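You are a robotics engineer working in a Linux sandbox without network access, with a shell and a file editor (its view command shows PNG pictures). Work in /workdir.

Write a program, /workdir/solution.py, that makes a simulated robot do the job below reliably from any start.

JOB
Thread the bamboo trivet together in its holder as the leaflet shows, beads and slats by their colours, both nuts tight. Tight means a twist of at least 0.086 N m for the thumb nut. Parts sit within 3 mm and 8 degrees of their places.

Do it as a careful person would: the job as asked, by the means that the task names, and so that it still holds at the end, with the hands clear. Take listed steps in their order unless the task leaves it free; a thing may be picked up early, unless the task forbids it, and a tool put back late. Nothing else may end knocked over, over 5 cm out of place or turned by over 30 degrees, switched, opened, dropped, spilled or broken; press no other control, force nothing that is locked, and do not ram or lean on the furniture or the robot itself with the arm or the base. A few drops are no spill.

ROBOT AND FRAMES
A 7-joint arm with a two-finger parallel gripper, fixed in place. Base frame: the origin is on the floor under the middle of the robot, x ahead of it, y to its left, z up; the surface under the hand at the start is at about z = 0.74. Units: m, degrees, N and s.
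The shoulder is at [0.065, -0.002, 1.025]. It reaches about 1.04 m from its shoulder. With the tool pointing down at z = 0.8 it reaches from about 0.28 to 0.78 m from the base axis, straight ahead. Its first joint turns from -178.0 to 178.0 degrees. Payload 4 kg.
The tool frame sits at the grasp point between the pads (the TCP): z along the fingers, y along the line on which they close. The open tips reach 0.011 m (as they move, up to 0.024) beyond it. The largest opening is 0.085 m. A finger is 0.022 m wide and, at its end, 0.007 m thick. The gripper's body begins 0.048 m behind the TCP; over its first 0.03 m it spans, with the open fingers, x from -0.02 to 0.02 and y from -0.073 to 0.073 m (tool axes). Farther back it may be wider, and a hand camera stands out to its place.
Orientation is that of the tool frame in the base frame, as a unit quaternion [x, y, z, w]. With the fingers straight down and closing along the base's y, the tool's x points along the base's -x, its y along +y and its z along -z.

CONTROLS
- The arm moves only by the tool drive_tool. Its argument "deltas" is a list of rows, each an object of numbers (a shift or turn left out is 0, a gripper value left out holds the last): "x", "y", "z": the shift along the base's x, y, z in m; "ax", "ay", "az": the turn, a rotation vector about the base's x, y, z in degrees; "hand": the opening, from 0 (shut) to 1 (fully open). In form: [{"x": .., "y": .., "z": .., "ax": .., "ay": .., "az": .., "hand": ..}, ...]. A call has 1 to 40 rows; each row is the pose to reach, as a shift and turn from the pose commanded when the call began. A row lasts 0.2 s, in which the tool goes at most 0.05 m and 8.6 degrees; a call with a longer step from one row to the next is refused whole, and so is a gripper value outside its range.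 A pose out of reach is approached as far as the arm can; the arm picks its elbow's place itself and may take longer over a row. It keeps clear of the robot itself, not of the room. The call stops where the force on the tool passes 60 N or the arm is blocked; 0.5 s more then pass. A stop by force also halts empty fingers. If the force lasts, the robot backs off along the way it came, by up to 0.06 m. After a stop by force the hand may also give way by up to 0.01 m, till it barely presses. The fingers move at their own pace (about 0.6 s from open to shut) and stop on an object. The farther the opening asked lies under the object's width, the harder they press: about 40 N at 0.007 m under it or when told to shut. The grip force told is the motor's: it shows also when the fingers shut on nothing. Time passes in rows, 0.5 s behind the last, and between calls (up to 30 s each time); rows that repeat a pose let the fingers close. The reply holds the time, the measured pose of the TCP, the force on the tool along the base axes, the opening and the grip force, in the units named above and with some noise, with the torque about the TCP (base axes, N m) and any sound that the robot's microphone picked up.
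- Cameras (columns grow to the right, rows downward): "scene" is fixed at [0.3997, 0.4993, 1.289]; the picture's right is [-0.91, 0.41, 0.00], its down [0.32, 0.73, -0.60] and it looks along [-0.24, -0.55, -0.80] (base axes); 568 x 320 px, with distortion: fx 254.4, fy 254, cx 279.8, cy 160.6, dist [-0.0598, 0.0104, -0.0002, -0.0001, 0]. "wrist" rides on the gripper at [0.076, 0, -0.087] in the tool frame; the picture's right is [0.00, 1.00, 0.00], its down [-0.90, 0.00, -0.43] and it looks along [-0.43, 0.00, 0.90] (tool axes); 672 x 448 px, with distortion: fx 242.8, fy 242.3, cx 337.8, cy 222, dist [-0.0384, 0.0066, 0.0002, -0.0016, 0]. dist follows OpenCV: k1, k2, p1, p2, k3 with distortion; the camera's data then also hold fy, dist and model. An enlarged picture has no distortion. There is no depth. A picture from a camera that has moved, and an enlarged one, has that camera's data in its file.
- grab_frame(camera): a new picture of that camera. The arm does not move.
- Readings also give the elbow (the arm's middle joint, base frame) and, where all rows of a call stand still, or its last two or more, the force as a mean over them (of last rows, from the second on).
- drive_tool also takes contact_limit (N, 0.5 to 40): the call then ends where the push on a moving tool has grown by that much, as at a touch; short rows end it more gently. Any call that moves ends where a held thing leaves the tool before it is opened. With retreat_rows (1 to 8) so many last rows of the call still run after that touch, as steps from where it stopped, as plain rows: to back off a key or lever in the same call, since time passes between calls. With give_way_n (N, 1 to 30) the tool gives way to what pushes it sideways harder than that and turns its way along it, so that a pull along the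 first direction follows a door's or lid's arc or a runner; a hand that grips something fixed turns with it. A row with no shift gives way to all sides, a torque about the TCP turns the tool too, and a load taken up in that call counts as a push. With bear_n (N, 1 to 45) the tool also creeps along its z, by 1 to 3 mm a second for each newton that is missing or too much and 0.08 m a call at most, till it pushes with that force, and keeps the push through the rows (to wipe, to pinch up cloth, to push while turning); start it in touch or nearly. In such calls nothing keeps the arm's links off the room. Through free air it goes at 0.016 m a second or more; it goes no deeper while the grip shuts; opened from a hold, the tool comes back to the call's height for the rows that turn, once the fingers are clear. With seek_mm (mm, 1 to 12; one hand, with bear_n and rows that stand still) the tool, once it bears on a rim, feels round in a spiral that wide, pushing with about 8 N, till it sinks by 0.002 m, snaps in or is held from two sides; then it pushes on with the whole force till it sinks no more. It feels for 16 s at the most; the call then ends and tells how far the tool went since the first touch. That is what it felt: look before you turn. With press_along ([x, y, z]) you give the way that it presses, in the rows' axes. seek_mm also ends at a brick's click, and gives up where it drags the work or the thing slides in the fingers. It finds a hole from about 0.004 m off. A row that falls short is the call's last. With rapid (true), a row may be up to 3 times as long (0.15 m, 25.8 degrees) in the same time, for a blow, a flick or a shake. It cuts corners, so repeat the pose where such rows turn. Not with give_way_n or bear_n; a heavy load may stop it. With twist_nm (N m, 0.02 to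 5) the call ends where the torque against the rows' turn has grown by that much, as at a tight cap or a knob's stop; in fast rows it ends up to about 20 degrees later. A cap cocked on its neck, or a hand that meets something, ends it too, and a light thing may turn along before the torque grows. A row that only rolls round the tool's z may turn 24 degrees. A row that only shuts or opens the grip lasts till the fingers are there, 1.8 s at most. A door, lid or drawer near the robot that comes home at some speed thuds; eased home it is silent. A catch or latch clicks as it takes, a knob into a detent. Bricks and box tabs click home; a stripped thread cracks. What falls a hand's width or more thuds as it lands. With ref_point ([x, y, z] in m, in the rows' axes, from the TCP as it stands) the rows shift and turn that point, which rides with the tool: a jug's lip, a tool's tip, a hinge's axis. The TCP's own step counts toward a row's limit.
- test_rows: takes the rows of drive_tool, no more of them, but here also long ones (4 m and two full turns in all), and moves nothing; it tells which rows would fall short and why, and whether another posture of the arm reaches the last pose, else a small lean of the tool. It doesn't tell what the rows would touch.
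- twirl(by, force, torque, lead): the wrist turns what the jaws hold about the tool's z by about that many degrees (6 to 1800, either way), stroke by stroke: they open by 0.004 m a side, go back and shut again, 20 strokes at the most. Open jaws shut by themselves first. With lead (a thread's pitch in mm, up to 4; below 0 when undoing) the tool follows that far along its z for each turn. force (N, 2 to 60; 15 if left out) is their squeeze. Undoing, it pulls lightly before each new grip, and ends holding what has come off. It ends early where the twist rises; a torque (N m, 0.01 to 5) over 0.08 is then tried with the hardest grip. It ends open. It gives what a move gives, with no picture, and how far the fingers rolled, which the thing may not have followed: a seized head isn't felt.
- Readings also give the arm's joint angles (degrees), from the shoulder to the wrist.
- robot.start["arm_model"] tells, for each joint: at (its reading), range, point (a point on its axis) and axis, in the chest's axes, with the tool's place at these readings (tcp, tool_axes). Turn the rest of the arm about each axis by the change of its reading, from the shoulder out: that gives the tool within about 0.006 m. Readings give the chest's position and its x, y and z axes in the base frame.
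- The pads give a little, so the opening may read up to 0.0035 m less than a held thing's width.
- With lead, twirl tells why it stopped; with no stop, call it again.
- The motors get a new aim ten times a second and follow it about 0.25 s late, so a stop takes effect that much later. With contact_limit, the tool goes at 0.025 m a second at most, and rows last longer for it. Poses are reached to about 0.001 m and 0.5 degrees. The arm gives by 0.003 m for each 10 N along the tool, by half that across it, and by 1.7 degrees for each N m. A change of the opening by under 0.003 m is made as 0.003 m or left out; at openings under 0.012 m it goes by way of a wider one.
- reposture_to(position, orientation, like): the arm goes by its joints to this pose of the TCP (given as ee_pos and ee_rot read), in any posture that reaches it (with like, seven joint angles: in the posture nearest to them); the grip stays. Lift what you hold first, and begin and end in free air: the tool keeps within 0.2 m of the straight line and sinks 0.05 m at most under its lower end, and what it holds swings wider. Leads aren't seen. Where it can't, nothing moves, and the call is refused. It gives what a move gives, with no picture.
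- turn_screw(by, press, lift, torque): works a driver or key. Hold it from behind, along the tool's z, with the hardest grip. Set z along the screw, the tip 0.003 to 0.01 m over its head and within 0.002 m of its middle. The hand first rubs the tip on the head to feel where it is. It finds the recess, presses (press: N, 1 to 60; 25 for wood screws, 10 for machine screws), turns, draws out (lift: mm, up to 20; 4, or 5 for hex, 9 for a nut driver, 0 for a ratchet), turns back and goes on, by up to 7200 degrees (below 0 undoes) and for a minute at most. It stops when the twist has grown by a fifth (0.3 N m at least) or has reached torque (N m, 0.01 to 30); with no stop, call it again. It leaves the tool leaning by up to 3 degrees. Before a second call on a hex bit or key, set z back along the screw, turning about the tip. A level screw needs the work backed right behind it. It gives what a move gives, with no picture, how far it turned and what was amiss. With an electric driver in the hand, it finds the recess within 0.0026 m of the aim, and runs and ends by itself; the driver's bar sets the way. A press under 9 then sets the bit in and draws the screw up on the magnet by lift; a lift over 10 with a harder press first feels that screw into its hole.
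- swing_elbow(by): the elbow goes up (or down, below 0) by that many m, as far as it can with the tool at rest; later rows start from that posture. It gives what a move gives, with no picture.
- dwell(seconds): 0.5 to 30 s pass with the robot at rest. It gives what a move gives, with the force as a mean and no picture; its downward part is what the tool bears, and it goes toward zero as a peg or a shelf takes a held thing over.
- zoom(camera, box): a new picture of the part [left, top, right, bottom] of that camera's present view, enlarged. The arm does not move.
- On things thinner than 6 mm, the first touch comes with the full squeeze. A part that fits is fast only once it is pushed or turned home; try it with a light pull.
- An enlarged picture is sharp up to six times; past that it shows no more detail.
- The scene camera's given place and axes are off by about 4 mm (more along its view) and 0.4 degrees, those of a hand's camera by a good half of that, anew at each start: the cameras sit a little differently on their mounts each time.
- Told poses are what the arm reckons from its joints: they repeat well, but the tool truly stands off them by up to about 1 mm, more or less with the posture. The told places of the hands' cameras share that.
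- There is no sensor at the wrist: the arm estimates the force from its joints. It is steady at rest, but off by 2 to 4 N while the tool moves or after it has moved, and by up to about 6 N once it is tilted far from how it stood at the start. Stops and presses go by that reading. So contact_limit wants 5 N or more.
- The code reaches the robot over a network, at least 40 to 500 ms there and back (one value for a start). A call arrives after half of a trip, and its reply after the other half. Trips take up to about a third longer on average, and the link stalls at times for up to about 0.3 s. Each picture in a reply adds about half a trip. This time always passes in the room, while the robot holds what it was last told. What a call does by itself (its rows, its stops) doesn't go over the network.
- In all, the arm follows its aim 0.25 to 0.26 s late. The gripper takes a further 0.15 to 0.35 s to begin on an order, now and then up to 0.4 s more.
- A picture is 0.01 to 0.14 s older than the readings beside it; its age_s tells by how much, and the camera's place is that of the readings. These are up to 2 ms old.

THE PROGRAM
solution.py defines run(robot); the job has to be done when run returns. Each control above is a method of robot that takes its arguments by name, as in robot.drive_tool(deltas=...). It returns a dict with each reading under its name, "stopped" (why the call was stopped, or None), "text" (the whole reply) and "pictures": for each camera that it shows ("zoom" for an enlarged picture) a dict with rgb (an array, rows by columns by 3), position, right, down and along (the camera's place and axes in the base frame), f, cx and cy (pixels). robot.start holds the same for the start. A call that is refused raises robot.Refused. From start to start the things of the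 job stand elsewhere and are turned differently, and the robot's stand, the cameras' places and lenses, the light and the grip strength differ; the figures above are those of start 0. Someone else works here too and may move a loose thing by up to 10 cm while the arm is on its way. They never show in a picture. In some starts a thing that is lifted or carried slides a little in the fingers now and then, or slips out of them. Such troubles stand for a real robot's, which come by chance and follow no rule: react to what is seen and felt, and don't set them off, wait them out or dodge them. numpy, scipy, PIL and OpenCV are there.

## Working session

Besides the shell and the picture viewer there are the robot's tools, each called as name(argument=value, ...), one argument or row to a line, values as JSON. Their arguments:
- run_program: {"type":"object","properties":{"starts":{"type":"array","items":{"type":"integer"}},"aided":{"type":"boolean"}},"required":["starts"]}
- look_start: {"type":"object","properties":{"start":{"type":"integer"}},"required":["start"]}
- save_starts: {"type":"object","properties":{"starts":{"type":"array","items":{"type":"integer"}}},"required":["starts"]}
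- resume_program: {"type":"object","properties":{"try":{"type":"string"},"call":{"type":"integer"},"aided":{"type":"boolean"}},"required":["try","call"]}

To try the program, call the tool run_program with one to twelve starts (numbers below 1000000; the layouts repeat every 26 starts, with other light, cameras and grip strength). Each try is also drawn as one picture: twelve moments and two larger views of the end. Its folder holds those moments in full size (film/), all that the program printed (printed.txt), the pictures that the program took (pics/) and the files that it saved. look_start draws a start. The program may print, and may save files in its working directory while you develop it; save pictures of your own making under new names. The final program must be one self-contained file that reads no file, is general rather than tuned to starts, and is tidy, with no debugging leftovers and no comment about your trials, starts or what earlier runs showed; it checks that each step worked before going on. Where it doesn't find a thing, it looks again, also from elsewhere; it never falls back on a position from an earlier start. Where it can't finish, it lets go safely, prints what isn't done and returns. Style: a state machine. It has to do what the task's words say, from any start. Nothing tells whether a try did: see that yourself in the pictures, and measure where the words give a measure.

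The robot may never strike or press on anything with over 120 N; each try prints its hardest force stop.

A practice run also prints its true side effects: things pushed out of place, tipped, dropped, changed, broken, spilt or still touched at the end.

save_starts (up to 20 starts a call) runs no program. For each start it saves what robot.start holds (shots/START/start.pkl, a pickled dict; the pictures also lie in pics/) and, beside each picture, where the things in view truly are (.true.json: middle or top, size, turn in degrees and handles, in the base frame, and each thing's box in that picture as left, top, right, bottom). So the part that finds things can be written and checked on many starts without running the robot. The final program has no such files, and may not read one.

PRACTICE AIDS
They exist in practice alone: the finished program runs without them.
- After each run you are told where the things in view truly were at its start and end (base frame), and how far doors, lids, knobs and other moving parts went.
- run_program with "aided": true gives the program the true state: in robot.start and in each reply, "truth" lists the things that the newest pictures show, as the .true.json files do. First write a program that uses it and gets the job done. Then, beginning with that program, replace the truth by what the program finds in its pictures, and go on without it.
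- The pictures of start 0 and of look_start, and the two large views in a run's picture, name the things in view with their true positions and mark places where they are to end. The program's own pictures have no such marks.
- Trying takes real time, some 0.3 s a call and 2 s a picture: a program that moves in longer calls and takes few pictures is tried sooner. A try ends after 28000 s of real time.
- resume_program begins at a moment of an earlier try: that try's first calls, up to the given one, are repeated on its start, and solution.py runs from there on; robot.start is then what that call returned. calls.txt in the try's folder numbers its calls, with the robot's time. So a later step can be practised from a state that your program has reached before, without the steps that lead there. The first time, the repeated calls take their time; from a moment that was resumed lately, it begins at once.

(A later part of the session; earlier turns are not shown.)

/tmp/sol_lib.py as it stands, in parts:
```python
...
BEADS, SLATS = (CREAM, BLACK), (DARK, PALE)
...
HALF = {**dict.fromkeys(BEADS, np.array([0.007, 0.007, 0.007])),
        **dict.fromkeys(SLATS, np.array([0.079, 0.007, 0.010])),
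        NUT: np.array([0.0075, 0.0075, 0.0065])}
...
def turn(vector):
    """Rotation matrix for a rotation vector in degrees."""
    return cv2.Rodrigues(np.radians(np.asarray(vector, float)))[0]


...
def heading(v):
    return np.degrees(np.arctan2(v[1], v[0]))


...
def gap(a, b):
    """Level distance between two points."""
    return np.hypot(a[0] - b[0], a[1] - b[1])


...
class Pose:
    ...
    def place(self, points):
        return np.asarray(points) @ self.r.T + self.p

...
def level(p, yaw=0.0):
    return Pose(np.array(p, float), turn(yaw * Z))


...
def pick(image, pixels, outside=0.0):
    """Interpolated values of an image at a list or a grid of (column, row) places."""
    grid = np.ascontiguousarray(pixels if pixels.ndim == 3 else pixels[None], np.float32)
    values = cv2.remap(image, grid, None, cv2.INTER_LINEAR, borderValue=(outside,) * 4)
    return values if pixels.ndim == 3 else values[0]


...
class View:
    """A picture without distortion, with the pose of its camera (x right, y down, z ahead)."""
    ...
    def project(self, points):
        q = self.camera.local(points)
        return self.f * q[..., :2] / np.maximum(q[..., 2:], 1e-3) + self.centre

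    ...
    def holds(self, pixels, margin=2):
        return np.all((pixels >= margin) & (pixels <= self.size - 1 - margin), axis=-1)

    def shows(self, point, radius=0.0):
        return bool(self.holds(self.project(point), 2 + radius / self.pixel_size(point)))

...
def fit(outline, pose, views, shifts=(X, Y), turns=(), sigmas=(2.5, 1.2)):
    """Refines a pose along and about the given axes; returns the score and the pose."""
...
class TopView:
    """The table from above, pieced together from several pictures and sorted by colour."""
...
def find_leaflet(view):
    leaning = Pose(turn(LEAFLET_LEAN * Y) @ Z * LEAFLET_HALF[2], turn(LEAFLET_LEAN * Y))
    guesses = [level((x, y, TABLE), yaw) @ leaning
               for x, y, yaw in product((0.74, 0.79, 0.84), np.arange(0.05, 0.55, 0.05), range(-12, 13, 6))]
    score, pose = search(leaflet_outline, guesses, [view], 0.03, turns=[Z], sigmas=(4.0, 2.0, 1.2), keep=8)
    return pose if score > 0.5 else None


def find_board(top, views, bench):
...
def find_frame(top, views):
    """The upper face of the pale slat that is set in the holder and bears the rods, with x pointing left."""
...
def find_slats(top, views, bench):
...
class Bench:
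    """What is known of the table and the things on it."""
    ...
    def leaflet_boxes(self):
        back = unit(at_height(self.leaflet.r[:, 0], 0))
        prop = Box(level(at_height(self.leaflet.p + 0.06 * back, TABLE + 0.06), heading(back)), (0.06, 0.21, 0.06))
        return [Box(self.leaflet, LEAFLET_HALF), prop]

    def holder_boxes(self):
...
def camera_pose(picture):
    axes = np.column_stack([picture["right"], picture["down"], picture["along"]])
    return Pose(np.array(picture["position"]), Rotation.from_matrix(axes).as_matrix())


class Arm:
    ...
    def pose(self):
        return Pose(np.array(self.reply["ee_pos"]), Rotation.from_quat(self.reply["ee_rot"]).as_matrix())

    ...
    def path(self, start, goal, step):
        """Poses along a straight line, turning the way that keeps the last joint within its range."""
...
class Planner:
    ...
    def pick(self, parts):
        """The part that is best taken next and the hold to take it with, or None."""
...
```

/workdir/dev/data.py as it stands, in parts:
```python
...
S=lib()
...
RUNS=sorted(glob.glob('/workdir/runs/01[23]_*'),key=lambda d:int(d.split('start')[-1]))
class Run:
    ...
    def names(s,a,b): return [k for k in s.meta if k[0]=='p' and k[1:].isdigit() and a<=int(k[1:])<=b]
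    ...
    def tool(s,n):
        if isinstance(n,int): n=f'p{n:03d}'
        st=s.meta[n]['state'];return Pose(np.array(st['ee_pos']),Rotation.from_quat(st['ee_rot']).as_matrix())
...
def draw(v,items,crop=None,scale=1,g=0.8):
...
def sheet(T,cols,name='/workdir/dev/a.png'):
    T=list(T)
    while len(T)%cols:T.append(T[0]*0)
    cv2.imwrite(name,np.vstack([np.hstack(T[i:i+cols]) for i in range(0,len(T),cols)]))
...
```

run_program(
  starts=[1047,1048,1050,1051,1052,1053,1054,1056,1057,1058,1059,1060],
)

```text
start 1047: the program ran to its end; ended at 521 s after 307 calls; force stops 0; side effects: none; picture: runs/030_start1047/film.png
truly, at the start (base frame, m): cream bead middle [0.752, 0.256, 0.747], turned 174.0 degrees; cream bead middle [0.737, -0.013, 0.747], turned -89.0 degrees; dark slat middle [0.566, -0.33, 0.75], turned 97.0 degrees; black bead middle [0.649, 0.247, 0.747], turned 51.0 degrees; black bead middle [0.69, 0.13, 0.755], turned 0.0 degrees; pale slat middle [0.491, -0.35, 0.75], turned 111.0 degrees; cream bead middle [0.732, 0.205, 0.755], turned -9.0 degrees; cream bead middle [0.622, 0.052, 0.747], turned 129.0 degrees; dark slat middle [0.658, -0.402, 0.75], turned 59.0 degrees; black bead middle [0.645, 0.18, 0.755], turned 0.0 degrees; black bead middle [0.661, 0.115, 0.755], turned 56.0 degrees; pale slat middle [0.851, -0.214, 0.75], turned -126.0 degrees; thumb nut middle [0.497, 0.19, 0.746], turned 165.0 degrees; thumb nut middle [0.51, 0.095, 0.746], turned 25.0 degrees; bead board middle [0.69, 0.155, 0.747], turned -90.0 degrees; trivet frame middle [0.64, -0.225, 0.827], turned -90.0 degrees
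truly, at the end (base frame, m): cream bead middle [0.737, -0.013, 0.747], turned -89.0 degrees; dark slat middle [0.64, -0.224, 0.79], turned 90.0 degrees; black bead middle [0.649, 0.247, 0.747], turned 51.0 degrees; black bead middle [0.69, 0.13, 0.755], turned 0.0 degrees; pale slat middle [0.641, -0.224, 0.824], turned 90.0 degrees; cream bead middle [0.639, -0.17, 0.773], turned -23.0 degrees; cream bead middle [0.65, 0.049, 0.746], turned -2.0 degrees; dark slat middle [0.658, -0.402, 0.75], turned 59.0 degrees; black bead middle [0.639, -0.169, 0.807], turned -20.0 degrees; black bead middle [0.64, -0.279, 0.807], turned 46.0 degrees; pale slat middle [0.851, -0.214, 0.75], turned -126.0 degrees; thumb nut middle [0.497, 0.19, 0.746], turned 165.0 degrees; thumb nut middle [0.51, 0.095, 0.746], turned 25.0 degrees; trivet frame middle [0.64, -0.225, 0.827], turned -90.0 degrees
align: stopped in row 6: the held thing left the tool; the commanded pose is now the measured one
check: no place to look from
check: no place to look from
check: no place to look from
check: no place to look from
check: no place to look from
check: no place to look from
check: no place to look from
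check: no place to look from
check: no place to look from
check: no place to look from
check: no place to look from
Not done: cream bead, cream bead, dark slat, black bead, black bead, pale slat, thumb nut, thumb nut.

start 1048: the program ran to its end; ended at 1276 s after 428 calls; force stops 0; side effects: none; picture: runs/030_start1048/film.png
truly, at the start (base frame, m): cream bead middle [0.648, 0.299, 0.747], turned 104.0 degrees; cream bead middle [0.855, 0.029, 0.747], turned 178.0 degrees; dark slat middle [0.436, -0.34, 0.75], turned -72.0 degrees; black bead middle [0.696, 0.237, 0.747], turned -8.0 degrees; black bead middle [0.574, 0.019, 0.747], turned 56.0 degrees; pale slat middle [0.508, -0.532, 0.75], turned 49.0 degrees; cream bead middle [0.603, 0.275, 0.747], turned -58.0 degrees; cream bead middle [0.694, -0.054, 0.747], turned -54.0 degrees; dark slat middle [0.643, -0.278, 0.75], turned -106.0 degrees; black bead middle [0.648, 0.235, 0.747], turned 53.0 degrees; black bead middle [0.545, 0.13, 0.755], turned 0.0 degrees; pale slat middle [0.784, -0.431, 0.75], turned 35.0 degrees; thumb nut middle [0.45, 0.07, 0.746], turned 113.0 degrees; thumb nut middle [0.504, 0.084, 0.747], turned -177.0 degrees; trivet frame middle [0.54, -0.225, 0.827], turned -90.0 degrees; bead board middle [0.59, 0.155, 0.747], turned -90.0 degrees
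truly, at the end (base frame, m): cream bead middle [0.54, -0.17, 0.841], turned 175.0 degrees; dark slat middle [0.54, -0.224, 0.79], turned -90.0 degrees; black bead middle [0.54, -0.279, 0.875], turned -28.0 degrees; black bead middle [0.54, -0.279, 0.807], turned 55.0 degrees; pale slat middle [0.54, -0.224, 0.824], turned 90.0 degrees; cream bead middle [0.54, -0.28, 0.773], turned -83.0 degrees; cream bead middle [0.54, -0.279, 0.841], turned -51.0 degrees; dark slat middle [0.54, -0.225, 0.858], turned -90.0 degrees; black bead middle [0.54, -0.17, 0.807], turned 14.0 degrees; black bead middle [0.54, -0.17, 0.875], turned -20.0 degrees; pale slat middle [0.54, -0.225, 0.892], turned -90.0 degrees; thumb nut middle [0.54, -0.28, 0.908], turned 85.0 degrees; thumb nut middle [0.54, -0.17, 0.908], turned 96.0 degrees; trivet frame middle [0.54, -0.225, 0.827], turned -90.0 degrees
The trivet is threaded and both nuts are tight.

start 1050: the program ran to its end; ended at 1333 s after 521 calls; force stops 0; side effects: none; picture: runs/030_start1050/film.png
truly, at the start (base frame, m): cream bead middle [0.657, 0.283, 0.747], turned -117.0 degrees; cream bead middle [0.662, 0.117, 0.747], turned 61.0 degrees; dark slat middle [0.627, -0.313, 0.75], turned -76.0 degrees; black bead middle [0.59, 0.23, 0.755], turned 0.0 degrees; black bead middle [0.49, -0.005, 0.747], turned 44.0 degrees; pale slat middle [0.432, -0.359, 0.75], turned -127.0 degrees; cream bead middle [0.635, 0.23, 0.755], turned 0.0 degrees; cream bead middle [0.617, 0.022, 0.747], turned -159.0 degrees; dark slat middle [0.674, -0.486, 0.75], turned -164.0 degrees; black bead middle [0.446, 0.174, 0.747], turned 176.0 degrees; black bead middle [0.541, 0.077, 0.747], turned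 -65.0 degrees; pale slat middle [0.804, -0.314, 0.75], turned -153.0 degrees; thumb nut middle [0.445, 0.289, 0.746], turned -169.0 degrees; thumb nut middle [0.43, 0.089, 0.746], turned -56.0 degrees; trivet frame middle [0.54, -0.175, 0.827], turned -90.0 degrees; bead board middle [0.59, 0.205, 0.747], turned -90.0 degrees
truly, at the end (base frame, m): cream bead middle [0.54, -0.23, 0.841], turned -160.0 degrees; cream bead middle [0.54, -0.12, 0.841], turned -129.0 degrees; dark slat middle [0.54, -0.174, 0.79], turned -90.0 degrees; black bead middle [0.54, -0.12, 0.875], turned -23.0 degrees; black bead middle [0.54, -0.23, 0.875], turned 75.0 degrees; pale slat middle [0.54, -0.175, 0.824], turned -90.0 degrees; cream bead middle [0.54, -0.23, 0.773], turned -7.0 degrees; cream bead middle [0.54, -0.12, 0.773], turned -156.0 degrees; dark slat middle [0.54, -0.175, 0.858], turned 90.0 degrees; black bead middle [0.54, -0.23, 0.807], turned -164.0 degrees; black bead middle [0.54, -0.12, 0.807], turned -69.0 degrees; pale slat middle [0.54, -0.175, 0.892], turned 90.0 degrees; thumb nut middle [0.54, -0.23, 0.908], turned 154.0 degrees; thumb nut middle [0.54, -0.12, 0.908], turned -74.0 degrees; trivet frame middle [0.54, -0.175, 0.827], turned -90.0 degrees
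align: stopped in row 5: the held thing left the tool; the commanded pose is now the measured one
check: the cream bead is not on the rods
The trivet is threaded and both nuts are tight.

start 1051: the program ran to its end; ended at 1368 s after 559 calls; force stops 0; side effects: none; picture: runs/030_start1051/film.png
truly, at the start (base frame, m): cream bead middle [0.711, 0.219, 0.747], turned 159.0 degrees; dark slat middle [0.595, -0.51, 0.75], turned -90.0 degrees; black bead middle [0.641, 0.189, 0.746], turned -178.0 degrees; pale slat middle [0.408, -0.414, 0.75], turned -24.0 degrees; cream bead middle [0.68, 0.17, 0.755], turned 116.0 degrees; cream bead middle [0.704, 0.083, 0.755], turned -168.0 degrees; dark slat middle [0.642, -0.545, 0.75], turned 83.0 degrees; black bead middle [0.582, 0.115, 0.755], turned -39.0 degrees; black bead middle [0.578, 0.077, 0.755], turned -45.0 degrees; pale slat middle [0.785, -0.507, 0.75], turned -61.0 degrees; thumb nut middle [0.562, 0.031, 0.746], turned -178.0 degrees; thumb nut middle [0.406, -0.077, 0.746], turned -172.0 degrees
truly, at the end (base frame, m): cream bead middle [0.59, -0.329, 0.841], turned 141.0 degrees; cream bead middle [0.59, -0.22, 0.841], turned 112.0 degrees; dark slat middle [0.591, -0.275, 0.79], turned -90.0 degrees; black bead middle [0.59, -0.22, 0.875], turned 78.0 degrees; black bead middle [0.591, -0.329, 0.807], turned 112.0 degrees; pale slat middle [0.59, -0.275, 0.824], turned -90.0 degrees; cream bead middle [0.59, -0.33, 0.773], turned 107.0 degrees; cream bead middle [0.59, -0.22, 0.773], turned -172.0 degrees; dark slat middle [0.59, -0.275, 0.858], turned 90.0 degrees; black bead middle [0.59, -0.22, 0.807], turned -50.0 degrees; black bead middle [0.59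, -0.33, 0.875], turned -53.0 degrees; pale slat middle [0.59, -0.275, 0.892], turned -90.0 degrees; thumb nut middle [0.59, -0.33, 0.908], turned 171.0 degrees; thumb nut middle [0.59, -0.22, 0.908], turned -166.0 degrees; trivet frame middle [0.59, -0.275, 0.827], turned -90.0 degrees
align: stopped in row 4: the held thing left the tool; the commanded pose is now the measured one
check: the black bead is not on the rods
align: stopped in row 6: the held thing left the tool; the commanded pose is now the measured one
check: the pale slat is not on the rods
The trivet is threaded and both nuts are tight.

start 1052: the program ran to its end; ended at 1617 s after 628 calls; force stops 0; side effects: none; picture: runs/030_start1052/film.png
truly, at the start (base frame, m): cream bead middle [0.7, 0.155, 0.747], turned 160.0 degrees; cream bead middle [0.602, 0.147, 0.755], turned 110.0 degrees; dark slat middle [0.54, -0.46, 0.75], turned -82.0 degrees; black bead middle [0.518, 0.095, 0.747], turned 164.0 degrees; black bead middle [0.494, 0.183, 0.755], turned -23.0 degrees; pale slat middle [0.35, -0.258, 0.75], turned 128.0 degrees; cream bead middle [0.56, 0.189, 0.755], turned 10.0 degrees; cream bead middle [0.68, 0.076, 0.747], turned 18.0 degrees; dark slat middle [0.489, -0.446, 0.75], turned -82.0 degrees; black bead middle [0.483, 0.272, 0.755], turned 121.0 degrees; black bead middle [0.453, 0.178, 0.755], turned 148.0 degrees; pale slat middle [0.638, -0.399, 0.75], turned 81.0 degrees; thumb nut middle [0.414, 0.313, 0.747], turned 21.0 degrees; thumb nut middle [0.375, 0.192, 0.747], turned 140.0 degrees; bead board middle [0.504, 0.206, 0.747], turned -113.0 degrees; trivet frame middle [0.54, -0.225, 0.827], turned -90.0 degrees
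truly, at the end (base frame, m): cream bead middle [0.541, -0.279, 0.841], turned 147.0 degrees; dark slat middle [0.541, -0.225, 0.858], turned -90.0 degrees; black bead middle [0.54, -0.279, 0.807], turned 173.0 degrees; black bead middle [0.54, -0.169, 0.807], turned -24.0 degrees; pale slat middle [0.541, -0.224, 0.824], turned 90.0 degrees; cream bead middle [0.54, -0.17, 0.773], turned -24.0 degrees; cream bead middle [0.541, -0.17, 0.841], turned 13.0 degrees; dark slat middle [0.54, -0.224, 0.79], turned -91.0 degrees; black bead middle [0.541, -0.28, 0.875], turned 87.0 degrees; black bead middle [0.541, -0.17, 0.875], turned 68.0 degrees; pale slat middle [0.541, -0.225, 0.892], turned 90.0 degrees; thumb nut middle [0.54, -0.17, 0.908], turned -15.0 degrees; thumb nut middle [0.54, -0.28, 0.908], turned 102.0 degrees; trivet frame middle [0.54, -0.225, 0.827], turned -90.0 degrees
choose: no black bead was found within reach
The trivet is threaded and both nuts are tight.

start 1053: the program ran to its end; ended at 1022 s after 382 calls; force stops 0; side effects: none; picture: runs/030_start1053/film.png
truly, at the start (base frame, m): cream bead middle [0.696, 0.179, 0.755], turned 95.0 degrees; cream bead middle [0.676, 0.127, 0.755], turned 41.0 degrees; dark slat middle [0.557, -0.383, 0.75], turned -73.0 degrees; black bead middle [0.639, 0.213, 0.755], turned 163.0 degrees; black bead middle [0.593, 0.173, 0.755], turned -24.0 degrees; pale slat middle [0.47, -0.345, 0.75], turned -91.0 degrees; cream bead middle [0.694, 0.396, 0.747], turned 126.0 degrees; cream bead middle [0.633, 0.128, 0.755], turned -27.0 degrees; dark slat middle [0.622, -0.34, 0.75], turned 89.0 degrees; black bead middle [0.537, 0.263, 0.755], turned -168.0 degrees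; black bead middle [0.536, 0.179, 0.755], turned -115.0 degrees; pale slat middle [0.751, -0.276, 0.75], turned 54.0 degrees; thumb nut middle [0.339, 0.216, 0.746], turned -53.0 degrees; thumb nut middle [0.496, 0.303, 0.746], turned 51.0 degrees; trivet frame middle [0.54, -0.125, 0.827], turned -90.0 degrees; bead board middle [0.604, 0.171, 0.747], turned -117.0 degrees
truly, at the end (base frame, m): cream bead middle [0.54, -0.179, 0.841], turned 77.0 degrees; dark slat middle [0.539, -0.125, 0.79], turned -90.0 degrees; black bead middle [0.54, -0.18, 0.875], turned 147.0 degrees; black bead middle [0.54, -0.18, 0.807], turned -55.0 degrees; pale slat middle [0.54, -0.125, 0.824], turned -90.0 degrees; cream bead middle [0.54, -0.07, 0.841], turned 95.0 degrees; dark slat middle [0.54, -0.125, 0.858], turned 90.0 degrees; black bead middle [0.539, -0.07, 0.807], turned 160.0 degrees; black bead middle [0.54, -0.07, 0.875], turned -135.0 degrees; pale slat middle [0.54, -0.125, 0.892], turned -90.0 degrees; thumb nut middle [0.54, -0.07, 0.908], turned -116.0 degrees; thumb nut middle [0.54, -0.18, 0.908], turned 1.0 degrees; trivet frame middle [0.54, -0.125, 0.827], turned -90.0 degrees
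The trivet is threaded and both nuts are tight.

start 1054: the program ran to its end; ended at 1106 s after 412 calls; force stops 0; side effects: none; picture: runs/030_start1054/film.png
truly, at the start (base frame, m): cream bead middle [0.713, 0.182, 0.746], turned 176.0 degrees; dark slat middle [0.543, -0.372, 0.75], turned -15.0 degrees; black bead middle [0.612, 0.309, 0.755], turned 113.0 degrees; black bead middle [0.64, 0.23, 0.755], turned 0.0 degrees; pale slat middle [0.457, -0.179, 0.75], turned -98.0 degrees; cream bead middle [0.69, 0.098, 0.747], turned 144.0 degrees; dark slat middle [0.775, -0.258, 0.75], turned -74.0 degrees; black bead middle [0.443, 0.328, 0.747], turned 99.0 degrees; black bead middle [0.578, 0.247, 0.755], turned 170.0 degrees; pale slat middle [0.669, -0.17, 0.75], turned 64.0 degrees; thumb nut middle [0.361, 0.234, 0.746], turned -143.0 degrees; thumb nut middle [0.381, 0.17, 0.746], turned 89.0 degrees; bead board middle [0.64, 0.255, 0.747], turned -90.0 degrees
truly, at the end (base frame, m): cream bead middle [0.59, -0.071, 0.773], turned 141.0 degrees; cream bead middle [0.59, -0.071, 0.841], turned -112.0 degrees; dark slat middle [0.59, -0.125, 0.79], turned -90.0 degrees; black bead middle [0.591, -0.18, 0.875], turned 82.0 degrees; black bead middle [0.59, -0.071, 0.875], turned -22.0 degrees; pale slat middle [0.59, -0.126, 0.892], turned -90.0 degrees; cream bead middle [0.59, -0.18, 0.841], turned 16.0 degrees; dark slat middle [0.59, -0.126, 0.858], turned -90.0 degrees; black bead middle [0.591, -0.18, 0.807], turned 62.0 degrees; black bead middle [0.59, -0.07, 0.807], turned 147.0 degrees; pale slat middle [0.59, -0.126, 0.824], turned -90.0 degrees; thumb nut middle [0.59, -0.18, 0.908], turned 145.0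 degrees; thumb nut middle [0.59, -0.07, 0.908], turned 23.0 degrees; trivet frame middle [0.59, -0.125, 0.827], turned -90.0 degrees
The trivet is threaded and both nuts are tight.

start 1056: the program ran to its end; ended at 1022 s after 386 calls; force stops 0; side effects: none; picture: runs/030_start1056/film.png
truly, at the start (base frame, m): cream bead middle [0.92, 0.151, 0.747], turned -153.0 degrees; dark slat middle [0.59, -0.363, 0.75], turned -87.0 degrees; black bead middle [0.64, 0.28, 0.755], turned 0.0 degrees; black bead middle [0.544, 0.146, 0.747], turned 103.0 degrees; pale slat middle [0.494, -0.101, 0.75], turned 110.0 degrees; cream bead middle [0.685, 0.28, 0.755], turned 0.0 degrees; cream bead middle [0.788, 0.048, 0.747], turned 159.0 degrees; dark slat middle [0.515, -0.347, 0.75], turned -62.0 degrees; black bead middle [0.595, 0.28, 0.755], turned 0.0 degrees; black bead middle [0.565, 0.037, 0.747], turned -74.0 degrees; pale slat middle [0.678, -0.439, 0.75], turned 118.0 degrees; thumb nut middle [0.494, 0.295, 0.746], turned 28.0 degrees; thumb nut middle [0.55, 0.23, 0.754], turned 0.0 degrees; trivet frame middle [0.59, -0.125, 0.827], turned -90.0 degrees; bead board middle [0.64, 0.255, 0.747], turned -90.0 degrees
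truly, at the end (base frame, m): cream bead middle [0.59, -0.18, 0.841], turned 163.0 degrees; dark slat middle [0.589, -0.125, 0.79], turned -90.0 degrees; black bead middle [0.589, -0.071, 0.807], turned -22.0 degrees; black bead middle [0.59, -0.071, 0.875], turned 85.0 degrees; pale slat middle [0.59, -0.126, 0.824], turned 90.0 degrees; cream bead middle [0.59, -0.071, 0.841], turned 157.0 degrees; dark slat middle [0.59, -0.126, 0.858], turned -90.0 degrees; black bead middle [0.59, -0.181, 0.875], turned -23.0 degrees; black bead middle [0.59, -0.18, 0.807], turned -72.0 degrees; pale slat middle [0.59, -0.126, 0.892], turned 90.0 degrees; thumb nut middle [0.59, -0.07, 0.908], turned -23.0 degrees; thumb nut middle [0.59, -0.18, 0.908], turned -39.0 degrees; trivet frame middle [0.59, -0.125, 0.827], turned -90.0 degrees
The trivet is threaded and both nuts are tight.

start 1057: the program ran to its end; ended at 1237 s after 464 calls; force stops 0; side effects: none; picture: runs/030_start1057/film.png
truly, at the start (base frame, m): cream bead middle [0.769, 0.172, 0.746], turned -92.0 degrees; dark slat middle [0.546, -0.419, 0.75], turned -90.0 degrees; black bead middle [0.64, 0.18, 0.755], turned 0.0 degrees; pale slat middle [0.37, -0.409, 0.75], turned -159.0 degrees; cream bead middle [0.659, 0.281, 0.747], turned -102.0 degrees; cream bead middle [0.752, 0.135, 0.755], turned -159.0 degrees; dark slat middle [0.635, -0.442, 0.75], turned -96.0 degrees; black bead middle [0.481, 0.214, 0.747], turned 25.0 degrees; black bead middle [0.615, 0.126, 0.755], turned -143.0 degrees; pale slat middle [0.739, -0.333, 0.75], turned -74.0 degrees; thumb nut middle [0.653, 0.235, 0.746], turned -58.0 degrees; thumb nut middle [0.457, -0.011, 0.746],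 turned -153.0 degrees; bead board middle [0.64, 0.155, 0.747], turned -90.0 degrees; short divider middle [0.559, 0.615, 0.764], turned -90.0 degrees; short divider middle [0.595, 0.615, 0.764], turned -90.0 degrees; slotted block middle [0.595, 0.615, 0.748], turned -90.0 degrees
truly, at the end (base frame, m): cream bead middle [0.59, -0.17, 0.841], turned -156.0 degrees; cream bead middle [0.59, -0.28, 0.841], turned -54.0 degrees; dark slat middle [0.59, -0.225, 0.79], turned -90.0 degrees; black bead middle [0.59, -0.17, 0.807], turned -21.0 degrees; black bead middle [0.59, -0.28, 0.875], turned -94.0 degrees; pale slat middle [0.59, -0.225, 0.824], turned 90.0 degrees; cream bead middle [0.59, -0.28, 0.773], turned 163.0 degrees; dark slat middle [0.59, -0.225, 0.858], turned -90.0 degrees; black bead middle [0.59, -0.171, 0.875], turned 21.0 degrees; black bead middle [0.59, -0.28, 0.807], turned -157.0 degrees; pale slat middle [0.59, -0.226, 0.892], turned -90.0 degrees; thumb nut middle [0.59, -0.17, 0.908], turned -120.0 degrees; thumb nut middle [0.59, -0.28, 0.908], turned -162.0 degrees; trivet frame middle [0.59, -0.225, 0.827], turned -90.0 degrees
The trivet is threaded and both nuts are tight.

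start 1058: the program ran to its end; ended at 1367 s after 522 calls; force stops 0; side effects: none; picture: runs/030_start1058/film.png
truly, at the start (base frame, m): cream bead middle [0.719, 0.207, 0.747], turned -31.0 degrees; cream bead middle [0.813, -0.02, 0.747], turned -85.0 degrees; dark slat middle [0.671, -0.342, 0.75], turned -108.0 degrees; black bead middle [0.52, 0.184, 0.755], turned 29.0 degrees; black bead middle [0.534, 0.124, 0.755], turned 103.0 degrees; pale slat middle [0.426, -0.415, 0.75], turned -88.0 degrees; cream bead middle [0.593, 0.15, 0.755], turned 0.0 degrees; cream bead middle [0.572, 0.108, 0.755], turned -118.0 degrees; dark slat middle [0.544, -0.428, 0.75], turned 62.0 degrees; black bead middle [0.496, 0.214, 0.755], turned -19.0 degrees; black bead middle [0.474, 0.045, 0.747], turned -60.0 degrees; pale slat middle [0.78, -0.454, 0.75], turned 178.0 degrees; thumb nut middle [0.454, 0.229, 0.754], turned -19.0 degrees; thumb nut middle [0.453, -0.061, 0.746], turned 71.0 degrees; bead board middle [0.531, 0.176, 0.747], turned -109.0 degrees
truly, at the end (base frame, m): cream bead middle [0.54, -0.17, 0.841], turned -88.0 degrees; dark slat middle [0.54, -0.225, 0.858], turned -90.0 degrees; black bead middle [0.54, -0.17, 0.807], turned 7.0 degrees; black bead middle [0.54, -0.279, 0.807], turned 83.0 degrees; pale slat middle [0.54, -0.224, 0.824], turned -90.0 degrees; cream bead middle [0.54, -0.279, 0.841], turned -20.0 degrees; cream bead middle [0.54, -0.28, 0.773], turned -113.0 degrees; dark slat middle [0.54, -0.224, 0.79], turned 90.0 degrees; black bead middle [0.54, -0.28, 0.875], turned -27.0 degrees; black bead middle [0.54, -0.17, 0.875], turned 146.0 degrees; pale slat middle [0.54, -0.225,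 0.892], turned 90.0 degrees; thumb nut middle [0.54, -0.28, 0.908], turned -87.0 degrees; thumb nut middle [0.54, -0.17, 0.908], turned 40.0 degrees; trivet frame middle [0.54, -0.225, 0.827], turned -90.0 degrees
align: stopped in row 6: the held thing left the tool; the commanded pose is now the measured one
check: the black bead is not on the rods
choose: no black bead was found within reach
The trivet is threaded and both nuts are tight.

start 1059: the program ran to its end; ended at 1096 s after 615 calls; force stops 0; side effects: none; picture: runs/030_start1059/film.png
truly, at the start (base frame, m): cream bead middle [0.647, 0.21, 0.747], turned -23.0 degrees; cream bead middle [0.753, -0.002, 0.747], turned 11.0 degrees; dark slat middle [0.604, -0.502, 0.75], turned 64.0 degrees; black bead middle [0.71, 0.188, 0.747], turned 13.0 degrees; black bead middle [0.686, -0.051, 0.747], turned -49.0 degrees; pale slat middle [0.311, -0.356, 0.75], turned -135.0 degrees; cream bead middle [0.608, 0.135, 0.755], turned 110.0 degrees; cream bead middle [0.576, -0.037, 0.747], turned -17.0 degrees; dark slat middle [0.667, -0.265, 0.75], turned 32.0 degrees; black bead middle [0.44, 0.205, 0.747], turned -138.0 degrees; black bead middle [0.617, -0.059, 0.747], turned -27.0 degrees; pale slat middle [0.786, -0.416, 0.75], turned -61.0 degrees; thumb nut middle [0.434, 0.07, 0.746], turned 162.0 degrees; thumb nut middle [0.48, 0.059, 0.754], turned -10.0 degrees; trivet frame middle [0.54, -0.275, 0.827], turned -90.0 degrees
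truly, at the end (base frame, m): cream bead middle [0.54, -0.22, 0.773], turned -42.0 degrees; cream bead middle [0.54, -0.329, 0.84], turned 14.0 degrees; dark slat middle [0.604, -0.502, 0.75], turned 64.0 degrees; black bead middle [0.539, -0.22, 0.874], turned -4.0 degrees; black bead middle [0.54, -0.22, 0.807], turned -43.0 degrees; pale slat middle [0.54, -0.275, 0.79], turned -90.0 degrees; cream bead middle [0.54, -0.329, 0.773], turned 105.0 degrees; cream bead middle [0.54, -0.22, 0.84], turned -20.0 degrees; dark slat middle [0.54, -0.275, 0.857], turned -90.0 degrees; black bead middle [0.539, -0.33, 0.874], turned -123.0 degrees; black bead middle [0.54, -0.329, 0.807], turned -22.0 degrees; pale slat middle [0.539, -0.274, 0.824], turned -90.0 degrees; thumb nut middle [0.434, 0.07, 0.746], turned 162.0 degrees; thumb nut middle [0.48, 0.059, 0.754], turned -10.0 degrees; trivet frame middle [0.54, -0.275, 0.827], turned -90.0 degrees
approach: the pale slat is no longer where it was
choose: no pale slat was found within reach
choose: no pale slat was found within reach
choose: no pale slat was found within reach
choose: no pale slat was found within reach
choose: no pale slat was found within reach
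choose: no pale slat was found within reach
choose: no pale slat was found within reach
choose: no pale slat was found within reach
choose: no pale slat was found within reach
choose: no pale slat was found within reach
choose: no pale slat was found within reach
choose: no pale slat was found within reach
Not done: pale slat, thumb nut, thumb nut.

start 1060: the program ran to its end; ended at 1214 s after 452 calls; force stops 0; side effects: none; picture: runs/030_start1060/film.png
truly, at the start (base frame, m): cream bead middle [0.776, 0.252, 0.747], turned 141.0 degrees; cream bead middle [0.781, 0.073, 0.747], turned -31.0 degrees; dark slat middle [0.595, -0.439, 0.75], turned 116.0 degrees; black bead middle [0.613, 0.27, 0.755], turned 150.0 degrees; black bead middle [0.652, 0.107, 0.747], turned -163.0 degrees; pale slat middle [0.373, -0.273, 0.75], turned 70.0 degrees; cream bead middle [0.688, 0.225, 0.755], turned -90.0 degrees; cream bead middle [0.55, 0.027, 0.747], turned -133.0 degrees; dark slat middle [0.714, -0.387, 0.75], turned -64.0 degrees; black bead middle [0.579, 0.242, 0.755], turned -112.0 degrees; black bead middle [0.677, -0.048, 0.747], turned -122.0 degrees; pale slat middle [0.792, -0.218, 0.75], turned 112.0 degrees; thumb nut middle [0.491, 0.28, 0.748], turned 91.0 degrees; thumb nut middle [0.494, 0.012, 0.746], turned 40.0 degrees; trivet frame middle [0.59, -0.175, 0.827], turned -90.0 degrees
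truly, at the end (base frame, m): cream bead middle [0.589, -0.12, 0.841], turned -36.0 degrees; dark slat middle [0.59, -0.175, 0.79], turned 90.0 degrees; black bead middle [0.59, -0.12, 0.807], turned 134.0 degrees; black bead middle [0.59, -0.23, 0.875], turned -173.0 degrees; pale slat middle [0.59, -0.174, 0.824], turned 90.0 degrees; cream bead middle [0.59, -0.229, 0.841], turned -111.0 degrees; dark slat middle [0.59, -0.175, 0.858], turned -90.0 degrees; black bead middle [0.589, -0.12, 0.875], turned -138.0 degrees; black bead middle [0.59, -0.229, 0.807], turned -115.0 degrees; pale slat middle [0.59, -0.175, 0.892], turned 90.0 degrees; thumb nut middle [0.59, -0.12, 0.908], turned 21.0 degrees; thumb nut middle [0.59, -0.23, 0.908], turned 25.0 degrees; trivet frame middle [0.59, -0.175, 0.827], turned -90.0 degrees
The trivet is threaded and both nuts are tight.
```

```bash
cd /workdir/dev; ls ../runs/030_start1059; ls ../runs/030_start1059/pics | wc -l; ls ../runs/030_start1059/pics | head -50 | tr '\n' ' '; cat ../runs/030_start1059/pics/$(ls ../runs/030_start1059/pics | grep json | sed -n 5p); head -30 ../runs/030_start1059/calls.txt | tr '\n' ';'; cat t14.py t16.py
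```

```text
calls.txt
film
film.png
pics
printed.txt
solution.py
558
000_scene.json 000_scene.png 000_wrist.json 000_wrist.png 004_zoom.json 004_zoom.png 006_wrist.json 006_wrist.png 009_zoom.json 009_zoom.png 010_zoom.json 010_zoom.png 011_zoom.json 011_zoom.png 012_zoom.json 012_zoom.png 014_zoom.json 014_zoom.png 015_zoom.json 015_zoom.png 016_zoom.json 016_zoom.png 017_zoom.json 017_zoom.png 020_zoom.json 020_zoom.png 021_zoom.json 021_zoom.png 022_zoom.json 022_zoom.png 023_zoom.json 023_zoom.png 025_zoom.json 025_zoom.png 026_zoom.json 026_zoom.png 027_zoom.json 027_zoom.png 028_zoom.json 028_zoom.png 032_zoom.json 032_zoom.png 046_zoom.json 046_zoom.png 048_zoom.json 048_zoom.png 059_zoom.json 059_zoom.png 064_zoom.json 064_zoom.png {"position": [0.4801, 0.1383, 1.1907], "right": [0.0004, -1.0, 0.0034], "down": [-0.9387, 0.0008, 0.3447], "along": [-0.3447, -0.0034, -0.9387], "f": 735.5, "cx": 629.8, "cy": 704.2, "age_s": 0.037}1 6.4 s reposture_to;2 7.7 s drive_tool;3 7.8 s zoom;4 11.1 s drive_tool;5 11.2 s grab_frame;6 15.3 s drive_tool;7 15.5 s zoom;8 15.7 s zoom;9 16.0 s zoom;10 16.2 s zoom;11 18.8 s drive_tool;12 19.0 s zoom;13 19.3 s zoom;14 19.5 s zoom;15 19.8 s zoom;16 24.4 s drive_tool;17 24.5 s zoom;18 24.8 s zoom;19 25.1 s zoom;20 25.3 s zoom;21 27.9 s drive_tool;22 28.1 s zoom;23 28.4 s zoom;24 28.6 s zoom;25 28.9 s zoom;26 57.2 s drive_tool;27 59.3 s drive_tool;28 59.4 s zoom;29 62.2 s drive_tool;30 64.1 s drive_tool;from data import *
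import re,collections
from multiprocessing import Pool
cv2.setNumThreads(1)
def one(d):
    r=Run(d);b=r.bench();D=[];top=FRAME_TOP;cur=None
    for l in open(d+'/log.txt'):
        w=l.split()
        if w[0]=='STATE':
            st=w[1];todo=eval(l[l.index('['):])
            if cur and todo!=cur and cur[0][1]>=0: top+=2*HALF[cur[0][0]][2]
            cur=todo
        m=re.match(r'  #(\d+) zoom',l)
        if not m: continue
        n=int(m[1]);kind,side=cur[0];tag=f'{r.n}#{n}'
        if st=='CHECK':
            v=r.view(n);seat=at_height(b.frame.place(side*ROD_OFFSET*X),top+HALF[kind][2])
            for name,dz in(('true',0),('false',2*HALF[kind][2])):
                s,p=search(OUTLINE[kind],[Pose(seat+dz*Z,b.frame.r)],[v],.005);D+=[(f'clos {name} {kind}',closure(OUTLINE[kind],p,v),tag)]
                if not dz: D+=[('off',np.linalg.norm(p.p-seat)*1000,tag)]
        if st=='APPROACH':
            v=r.view(n);T=[t for t in r.meta[f'p{n:03d}']['truth'] if t['name']==kind and gap(t['centre'],r.tool(n).p)<.025 and t['tilt']%180<10]
            for t in T[:1]:
                p=np.array(t['centre'])
                if kind in SLATS:
                    P=level(p,t['yaw']);x=np.linspace(-.07,.07,29)
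                    own=np.median(v.tones(P.place([(a,0,.01) for a in x])),0);around=np.median(v.tones(P.place([(a,s,-.01) for a in x for s in(-.02,.02)])),0)
                else:
                    own=np.median(v.tones(p+ring(.005,.004).mean(1)),0);around=np.median(v.tones(p+ring(.016,0.).mean(1)),0)
                D+=[(f'{c} {kind}',x,tag) for c,x in zip(('light','red','yellow'),own-around)]
    return D
D=collections.defaultdict(list)
with Pool(2) as p:
    for R in p.imap(one,sorted(sum((glob.glob(f'/workdir/runs/{a}*') for a in sys.argv[1:]),[]))):
        for k,x,t in R:D[k].append((x,t))
for k in sorted(D):
    v=sorted(D[k]);print(k,len(v),np.percentile([x for x,_ in v],[0,3,10,50,90,97,100]),v[0][1],v[-1][1])
"""first survey of full runs against the truth"""
from data import *
import re,time
from multiprocessing import Pool
cv2.setNumThreads(1);S.dbg=lambda *a:0
SMALL='-s' in sys.argv
def one(d):
    r=Run(d);st=None;N=[]
    for l in open(d+'/log.txt'):
        if l.startswith('STATE'):
            if st=='SURVEY':break
            st=l.split()[1]
        m=re.match(r'  #(\d+) zoom',l)
        if m and st=='SURVEY':N.append(int(m[1]))
    views=[r.view(n) for n in N];T={}
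    for n in N:
        for t in r.meta[f'p{n:03d}']['truth']:T[t['name'],tuple(t['centre'])]=t
    T=list(T.values());b=r.bench();t0=time.time()
    b.frame=find_frame(TopView(views,b.leaflet_boxes()),views);top=TopView(views,b.leaflet_boxes()+b.holder_boxes())
    b.board=find_board(top,views,b);b.parts=find_slats(top,views,b)
    def err(name,p):
        t=min((t for t in T if t['name']==name),key=lambda t:gap(t['centre'],p.p));e=p.local(t['centre'])*1000
        return f"{e[0]:.0f},{e[1]:.0f},{wrap(t['yaw']-heading(p.r[:,0]),90):.1f}"
    o=f'{d[14:]} F {err("trivet frame",b.frame)} B {err("bead board",b.board)} '+' '.join(f'{p.kind[0]}{p.turns_needed or ""} {err(p.kind,p.pose)} s{p.score:.2f}' for p in b.parts)
    if SMALL:
        P=find_small_parts(views,b,b.large_boxes())
        o+=''.join(f" MISS {t['name']}" for t in T if t['name'] in (CREAM,BLACK,NUT) and not any(p.kind==t['name'] and gap(p.pose.p,t['centre'])<.008 for p in P))
        o+=''.join(f" FALSE {p.kind} {p.score:.2f}" for p in P if not any(p.kind==t['name'] and gap(p.pose.p,t['centre'])<.008 for t in T))
    return o+f' {time.time()-t0:.0f}s'
with Pool(2) as p:
    for R in p.imap(one,sorted(sum((glob.glob(f'/workdir/runs/{a}*') for a in sys.argv[1:]),[]))): print(R)
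```

```bash
cd /workdir/dev; cat >> data.py <<'E'

import json
class Raw:
    """pictures of a run of the final program, by call number"""
    def __init__(s,d):
        s.d=d if d.startswith('/') else glob.glob(f'/workdir/runs/{d}')[0];s.n=int(s.d.split('start')[-1])
        s.zooms=sorted(int(os.path.basename(f)[:-9])-1 for f in glob.glob(s.d+'/pics/*_zoom.png'))
        s.wides=sorted(int(os.path.basename(f)[:-10])-1 for f in glob.glob(s.d+'/pics/*_wrist.png'))[1:]
    def view(s,n):
        f=glob.glob(f'{s.d}/pics/{n+1:03d}_*.png')[0];p=json.load(open(f[:-3]+'json'));rgb=cv2.imread(f)[...,::-1].copy()
        if 'dist' in p:
            K=np.array([[p['f'],0,p['cx']],[0,p['fy'],p['cy']],[0,0,1]]);K2=K.copy();K2[1,1]=p['f'];rgb=cv2.undistort(rgb,K,np.array(p['dist']),None,K2)
        return View(rgb,camera_pose(p),p['f'],(p['cx'],p['cy']))
    def survey(s,k=0):
        w=s.wides[k];views=[s.view(n) for n in [z for z in s.zooms if z>w][:16]]
        b=Bench();b.leaflet=find_leaflet(s.view(w))
        if k: b.frame=s.survey(0)[0].frame;b.leaflet=b.leaflet or s.survey(0)[0].leaflet
        else: b.frame=find_frame(TopView(views,b.leaflet_boxes()),views)
        return b,views
S.dbg=lambda *a:0
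E
cat > t25.py <<'E'
from data import *
r=Raw('030_start1059');b,views=r.survey()
top=TopView(views,b.leaflet_boxes()+b.holder_boxes());b.board=find_board(top,views,b)
for p in find_slats(top,views,b): print(p.kind,p.pose.p*1000,p.turns_needed,round(p.score,2))
pal=np.array([(200,200,200),(120,120,120),(60,60,60),(200,150,80),(20,40,110),(90,190,230),(0,255,255)],np.uint8)
im=pal[top.colours].transpose(1,0,2)[::-1,::-1]
print(r.zooms[17:40],r.wides)
T=[cv2.resize(im,(672,448),interpolation=cv2.INTER_NEAREST)]+[draw(views[i],[],g=1) for i in (8,10,14)]
sheet(T,2)
E
python3 t25.py
```

```text
dark slat [ 602.5  -501.08  750.  ] 0 0.58
dark slat [ 664.55 -264.77  750.  ] 0 0.76
pale slat [ 783.89 -414.68  750.  ] 0 0.93
pale slat [ 309.15 -355.83  750.  ] 0 0.88
[31, 45, 47, 58, 63, 76, 78, 88, 94, 102, 103, 104, 106, 109, 123, 127, 135, 138, 149, 154, 166, 168, 179] [5, 191, 398, 422, 449, 473, 497, 520, 544, 571, 595, 618, 642]
```

View /workdir/dev/a.png

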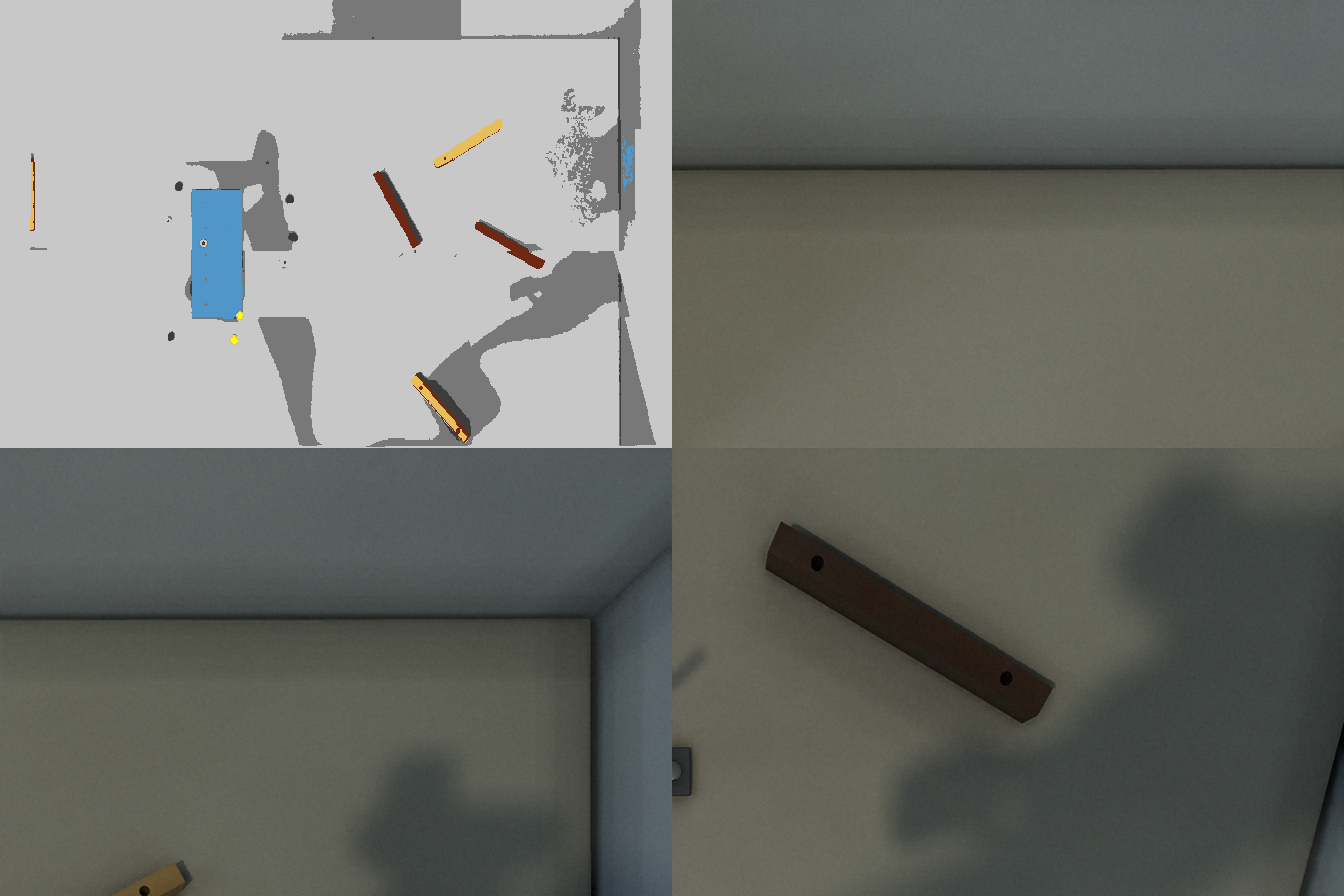

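```bash
cd /workdir/dev; cat > t26.py <<'E'
from data import *
import re
from multiprocessing import Pool
cv2.setNumThreads(1)
KN={}
for d in RUNS:
    r=Run(d);KN[r.n%26]=[t for t in r.known if t['name'] in SLATS]
def feats(v,P,roll=False):
    x=np.linspace(-.07,.07,15);h=.007 if roll else .01
    L=level(P.p,heading(P.r[:,0]))
    pts=np.array([L.place([(a,s,z) for a in x]) for s,z in ((0,h),(-.028,-h),(.028,-h))])
    px=v.project(pts);ok=v.holds(px).all(0)
    if ok.sum()<8: return None
    t=pick(v.tone,px[:,ok]);own=np.median(t[0],0);ar=np.median(t[1:].reshape(-1,3),0)
    rgb=pick(v.rgb.astype(np.float32),px[:,ok])
    return np.r_[own,ar,np.median(rgb[0],0),np.median(rgb[1:].reshape(-1,3),0)]
def one(d):
    O=[];n=int(d.split('start')[-1])
    if '/030_' in d:
        r=Raw(d);N=[z for z in r.zooms if z>r.wides[0]][:16]
        items=[(k,'S',KN[n%26]) for k in N]
        for k in r.zooms[17:]:
            p=json.load(open(glob.glob(f'{d}/pics/{k+1:03d}_*.json')[0]))
            if .87<p['position'][2]<.93:
                T=[t for t in KN[n%26] if gap(t['centre'],p['position'])<.085]
                if T and p['f']<500: items.append((k,'H',T))
    else:
        r=Run(d);items=[]
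        for l in open(d+'/log.txt'):
            if l.startswith('STATE'): st=l.split()[1];sl='slat' in l
            m=re.match(r'  #(\d+) zoom',l)
            if m and (st=='SURVEY' or st=='APPROACH' and sl):
                k=int(m[1]);T=[t for t in r.meta[f'p{k:03d}']['truth'] or [] if t['name'] in SLATS and t['centre'][2]<.76]
                if st=='APPROACH': T=[t for t in T if gap(t['centre'],r.tool(k).p)<.06]
                items.append((k,st[0].replace('A','H'),T))
    for k,st,T in items:
        if not T: continue
        v=r.view(k)
        for t in T:
            roll=t.get('tilt',0)%180>45
            P=Pose(np.array(t['centre']),turn(t['yaw']*Z)@turn(90*roll*X))
            if not v.shows(P.p): continue
            s,P=fit(slat_outline,P,[v],turns=[Z],sigmas=(4,2))
            f=feats(v,P,roll)
            if f is not None and s>.5: O.append((n,k,st,t['name'],f))
    return O
with Pool(2) as p: O=sum(p.map(one,sorted(glob.glob('/workdir/runs/02[168]_*')+glob.glob('/workdir/runs/030_*'))),[])
pickle.dump(O,open('slatcol.pkl','wb'))
for st in 'SH':
    for kind in SLATS:
        F=np.array([o[4] for o in O if o[2]==st and o[3]==kind]);print(st,kind,len(F))
        for nm,x in (('own',F[:,:3]),('diff',F[:,:3]-F[:,3:6])): print('  ',nm,*np.percentile(x,[0,2,50,98,100],axis=0).T)
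E
time python3 t26.py
```

```text
multiprocessing.pool.RemoteTraceback: 
"""
Traceback (most recent call last):
  File "/workdir/dev/t26.py", line 21, in one
    items=[(k,'S',KN[n%26]) for k in N]
                  ~~^^^^^^
KeyError: 10
"""

The above exception was the direct cause of the following exception:

Traceback (most recent call last):
  File "/workdir/dev/t26.py", line 47, in <module>
    with Pool(2) as p: O=sum(p.map(one,sorted(glob.glob('/workdir/runs/02[168]_*')+glob.glob('/workdir/runs/030_*'))),[])
                             ~~~~~^^^^^^^^^^^^^^^^^^^^^^^^^^^^^^^^^^^^^^^^^^^^^^^^^^^^^^^^^^^^^^^^^^^^^^^^^^^^^^^^^^^
KeyError: 10

real	0m26.456s
user	0m44.901s
sys	0m2.894s
```

```bash
cd /workdir/dev; cat > mkknown.py <<'E'
from data import *
import re
K={}
for d in sorted(glob.glob('/workdir/runs/02[168]_*')):
    r=Run(d);T=K.setdefault(r.n%26,{})
    for k in r.names(0,25):
        for t in r.meta[k]['truth'] or []: 
            if not any(n==t['name'] and gap(c,t['centre'])<.004 for n,c in T): T[t['name'],tuple(t['centre'])]=t
K={n:list(T.values()) for n,T in K.items()};pickle.dump(K,open('known.pkl','wb'))
print(len(K),[sum(t['name'] in HALF for t in K[n]) for n in sorted(K)])
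E
python3 mkknown.py; python3 - <<'E'
s=open('/workdir/dev/t26.py').read()
a=s.index('KN={}');b=s.index('def feats')
open('/workdir/dev/t26.py','w').write(s[:a]+"KN={n:[t for t in T if t['name'] in SLATS] for n,T in pickle.load(open('known.pkl','rb')).items()}\n"+s[b:])
E
time python3 t26.py
```

```text
26 [14, 14, 14, 14, 14, 14, 14, 14, 14, 14, 14, 14, 14, 14, 14, 14, 14, 14, 14, 14, 14, 14, 14, 14, 14, 14]
S dark slat 141
   own [-0.93 -0.86 -0.75 -0.63 -0.61] [0.12 0.13 0.18 0.22 0.23] [-0.    0.02  0.06  0.09  0.11]
   diff [-0.85 -0.82 -0.71 -0.6  -0.58] [0.11 0.13 0.17 0.22 0.22] [-0.    0.02  0.05  0.08  0.11]
S pale slat 150
   own [-0.73 -0.56 -0.22  0.    0.02] [0.14 0.16 0.18 0.22 0.24] [0.24 0.26 0.32 0.37 0.39]
   diff [-0.45 -0.33 -0.15 -0.09 -0.05] [0.15 0.15 0.17 0.21 0.21] [0.24 0.25 0.31 0.36 0.37]
H dark slat 127
   own [-1.14 -0.88 -0.63 -0.25 -0.17] [0.08 0.1  0.14 0.2  0.21] [-0.04 -0.01  0.04  0.09  0.11]
   diff [-0.77 -0.74 -0.49 -0.01  0.09] [0.08 0.1  0.15 0.19 0.21] [-0.01 -0.    0.05  0.1   0.12]
H pale slat 137
   own [-0.5  -0.47 -0.17  0.19  0.28] [0.12 0.13 0.17 0.21 0.22] [0.23 0.23 0.29 0.35 0.37]
   diff [-0.32 -0.26 -0.05  0.36  0.43] [0.11 0.11 0.17 0.2  0.22] [0.24 0.24 0.29 0.35 0.37]
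real	0m28.271s
user	0m51.099s
sys	0m3.372s
```

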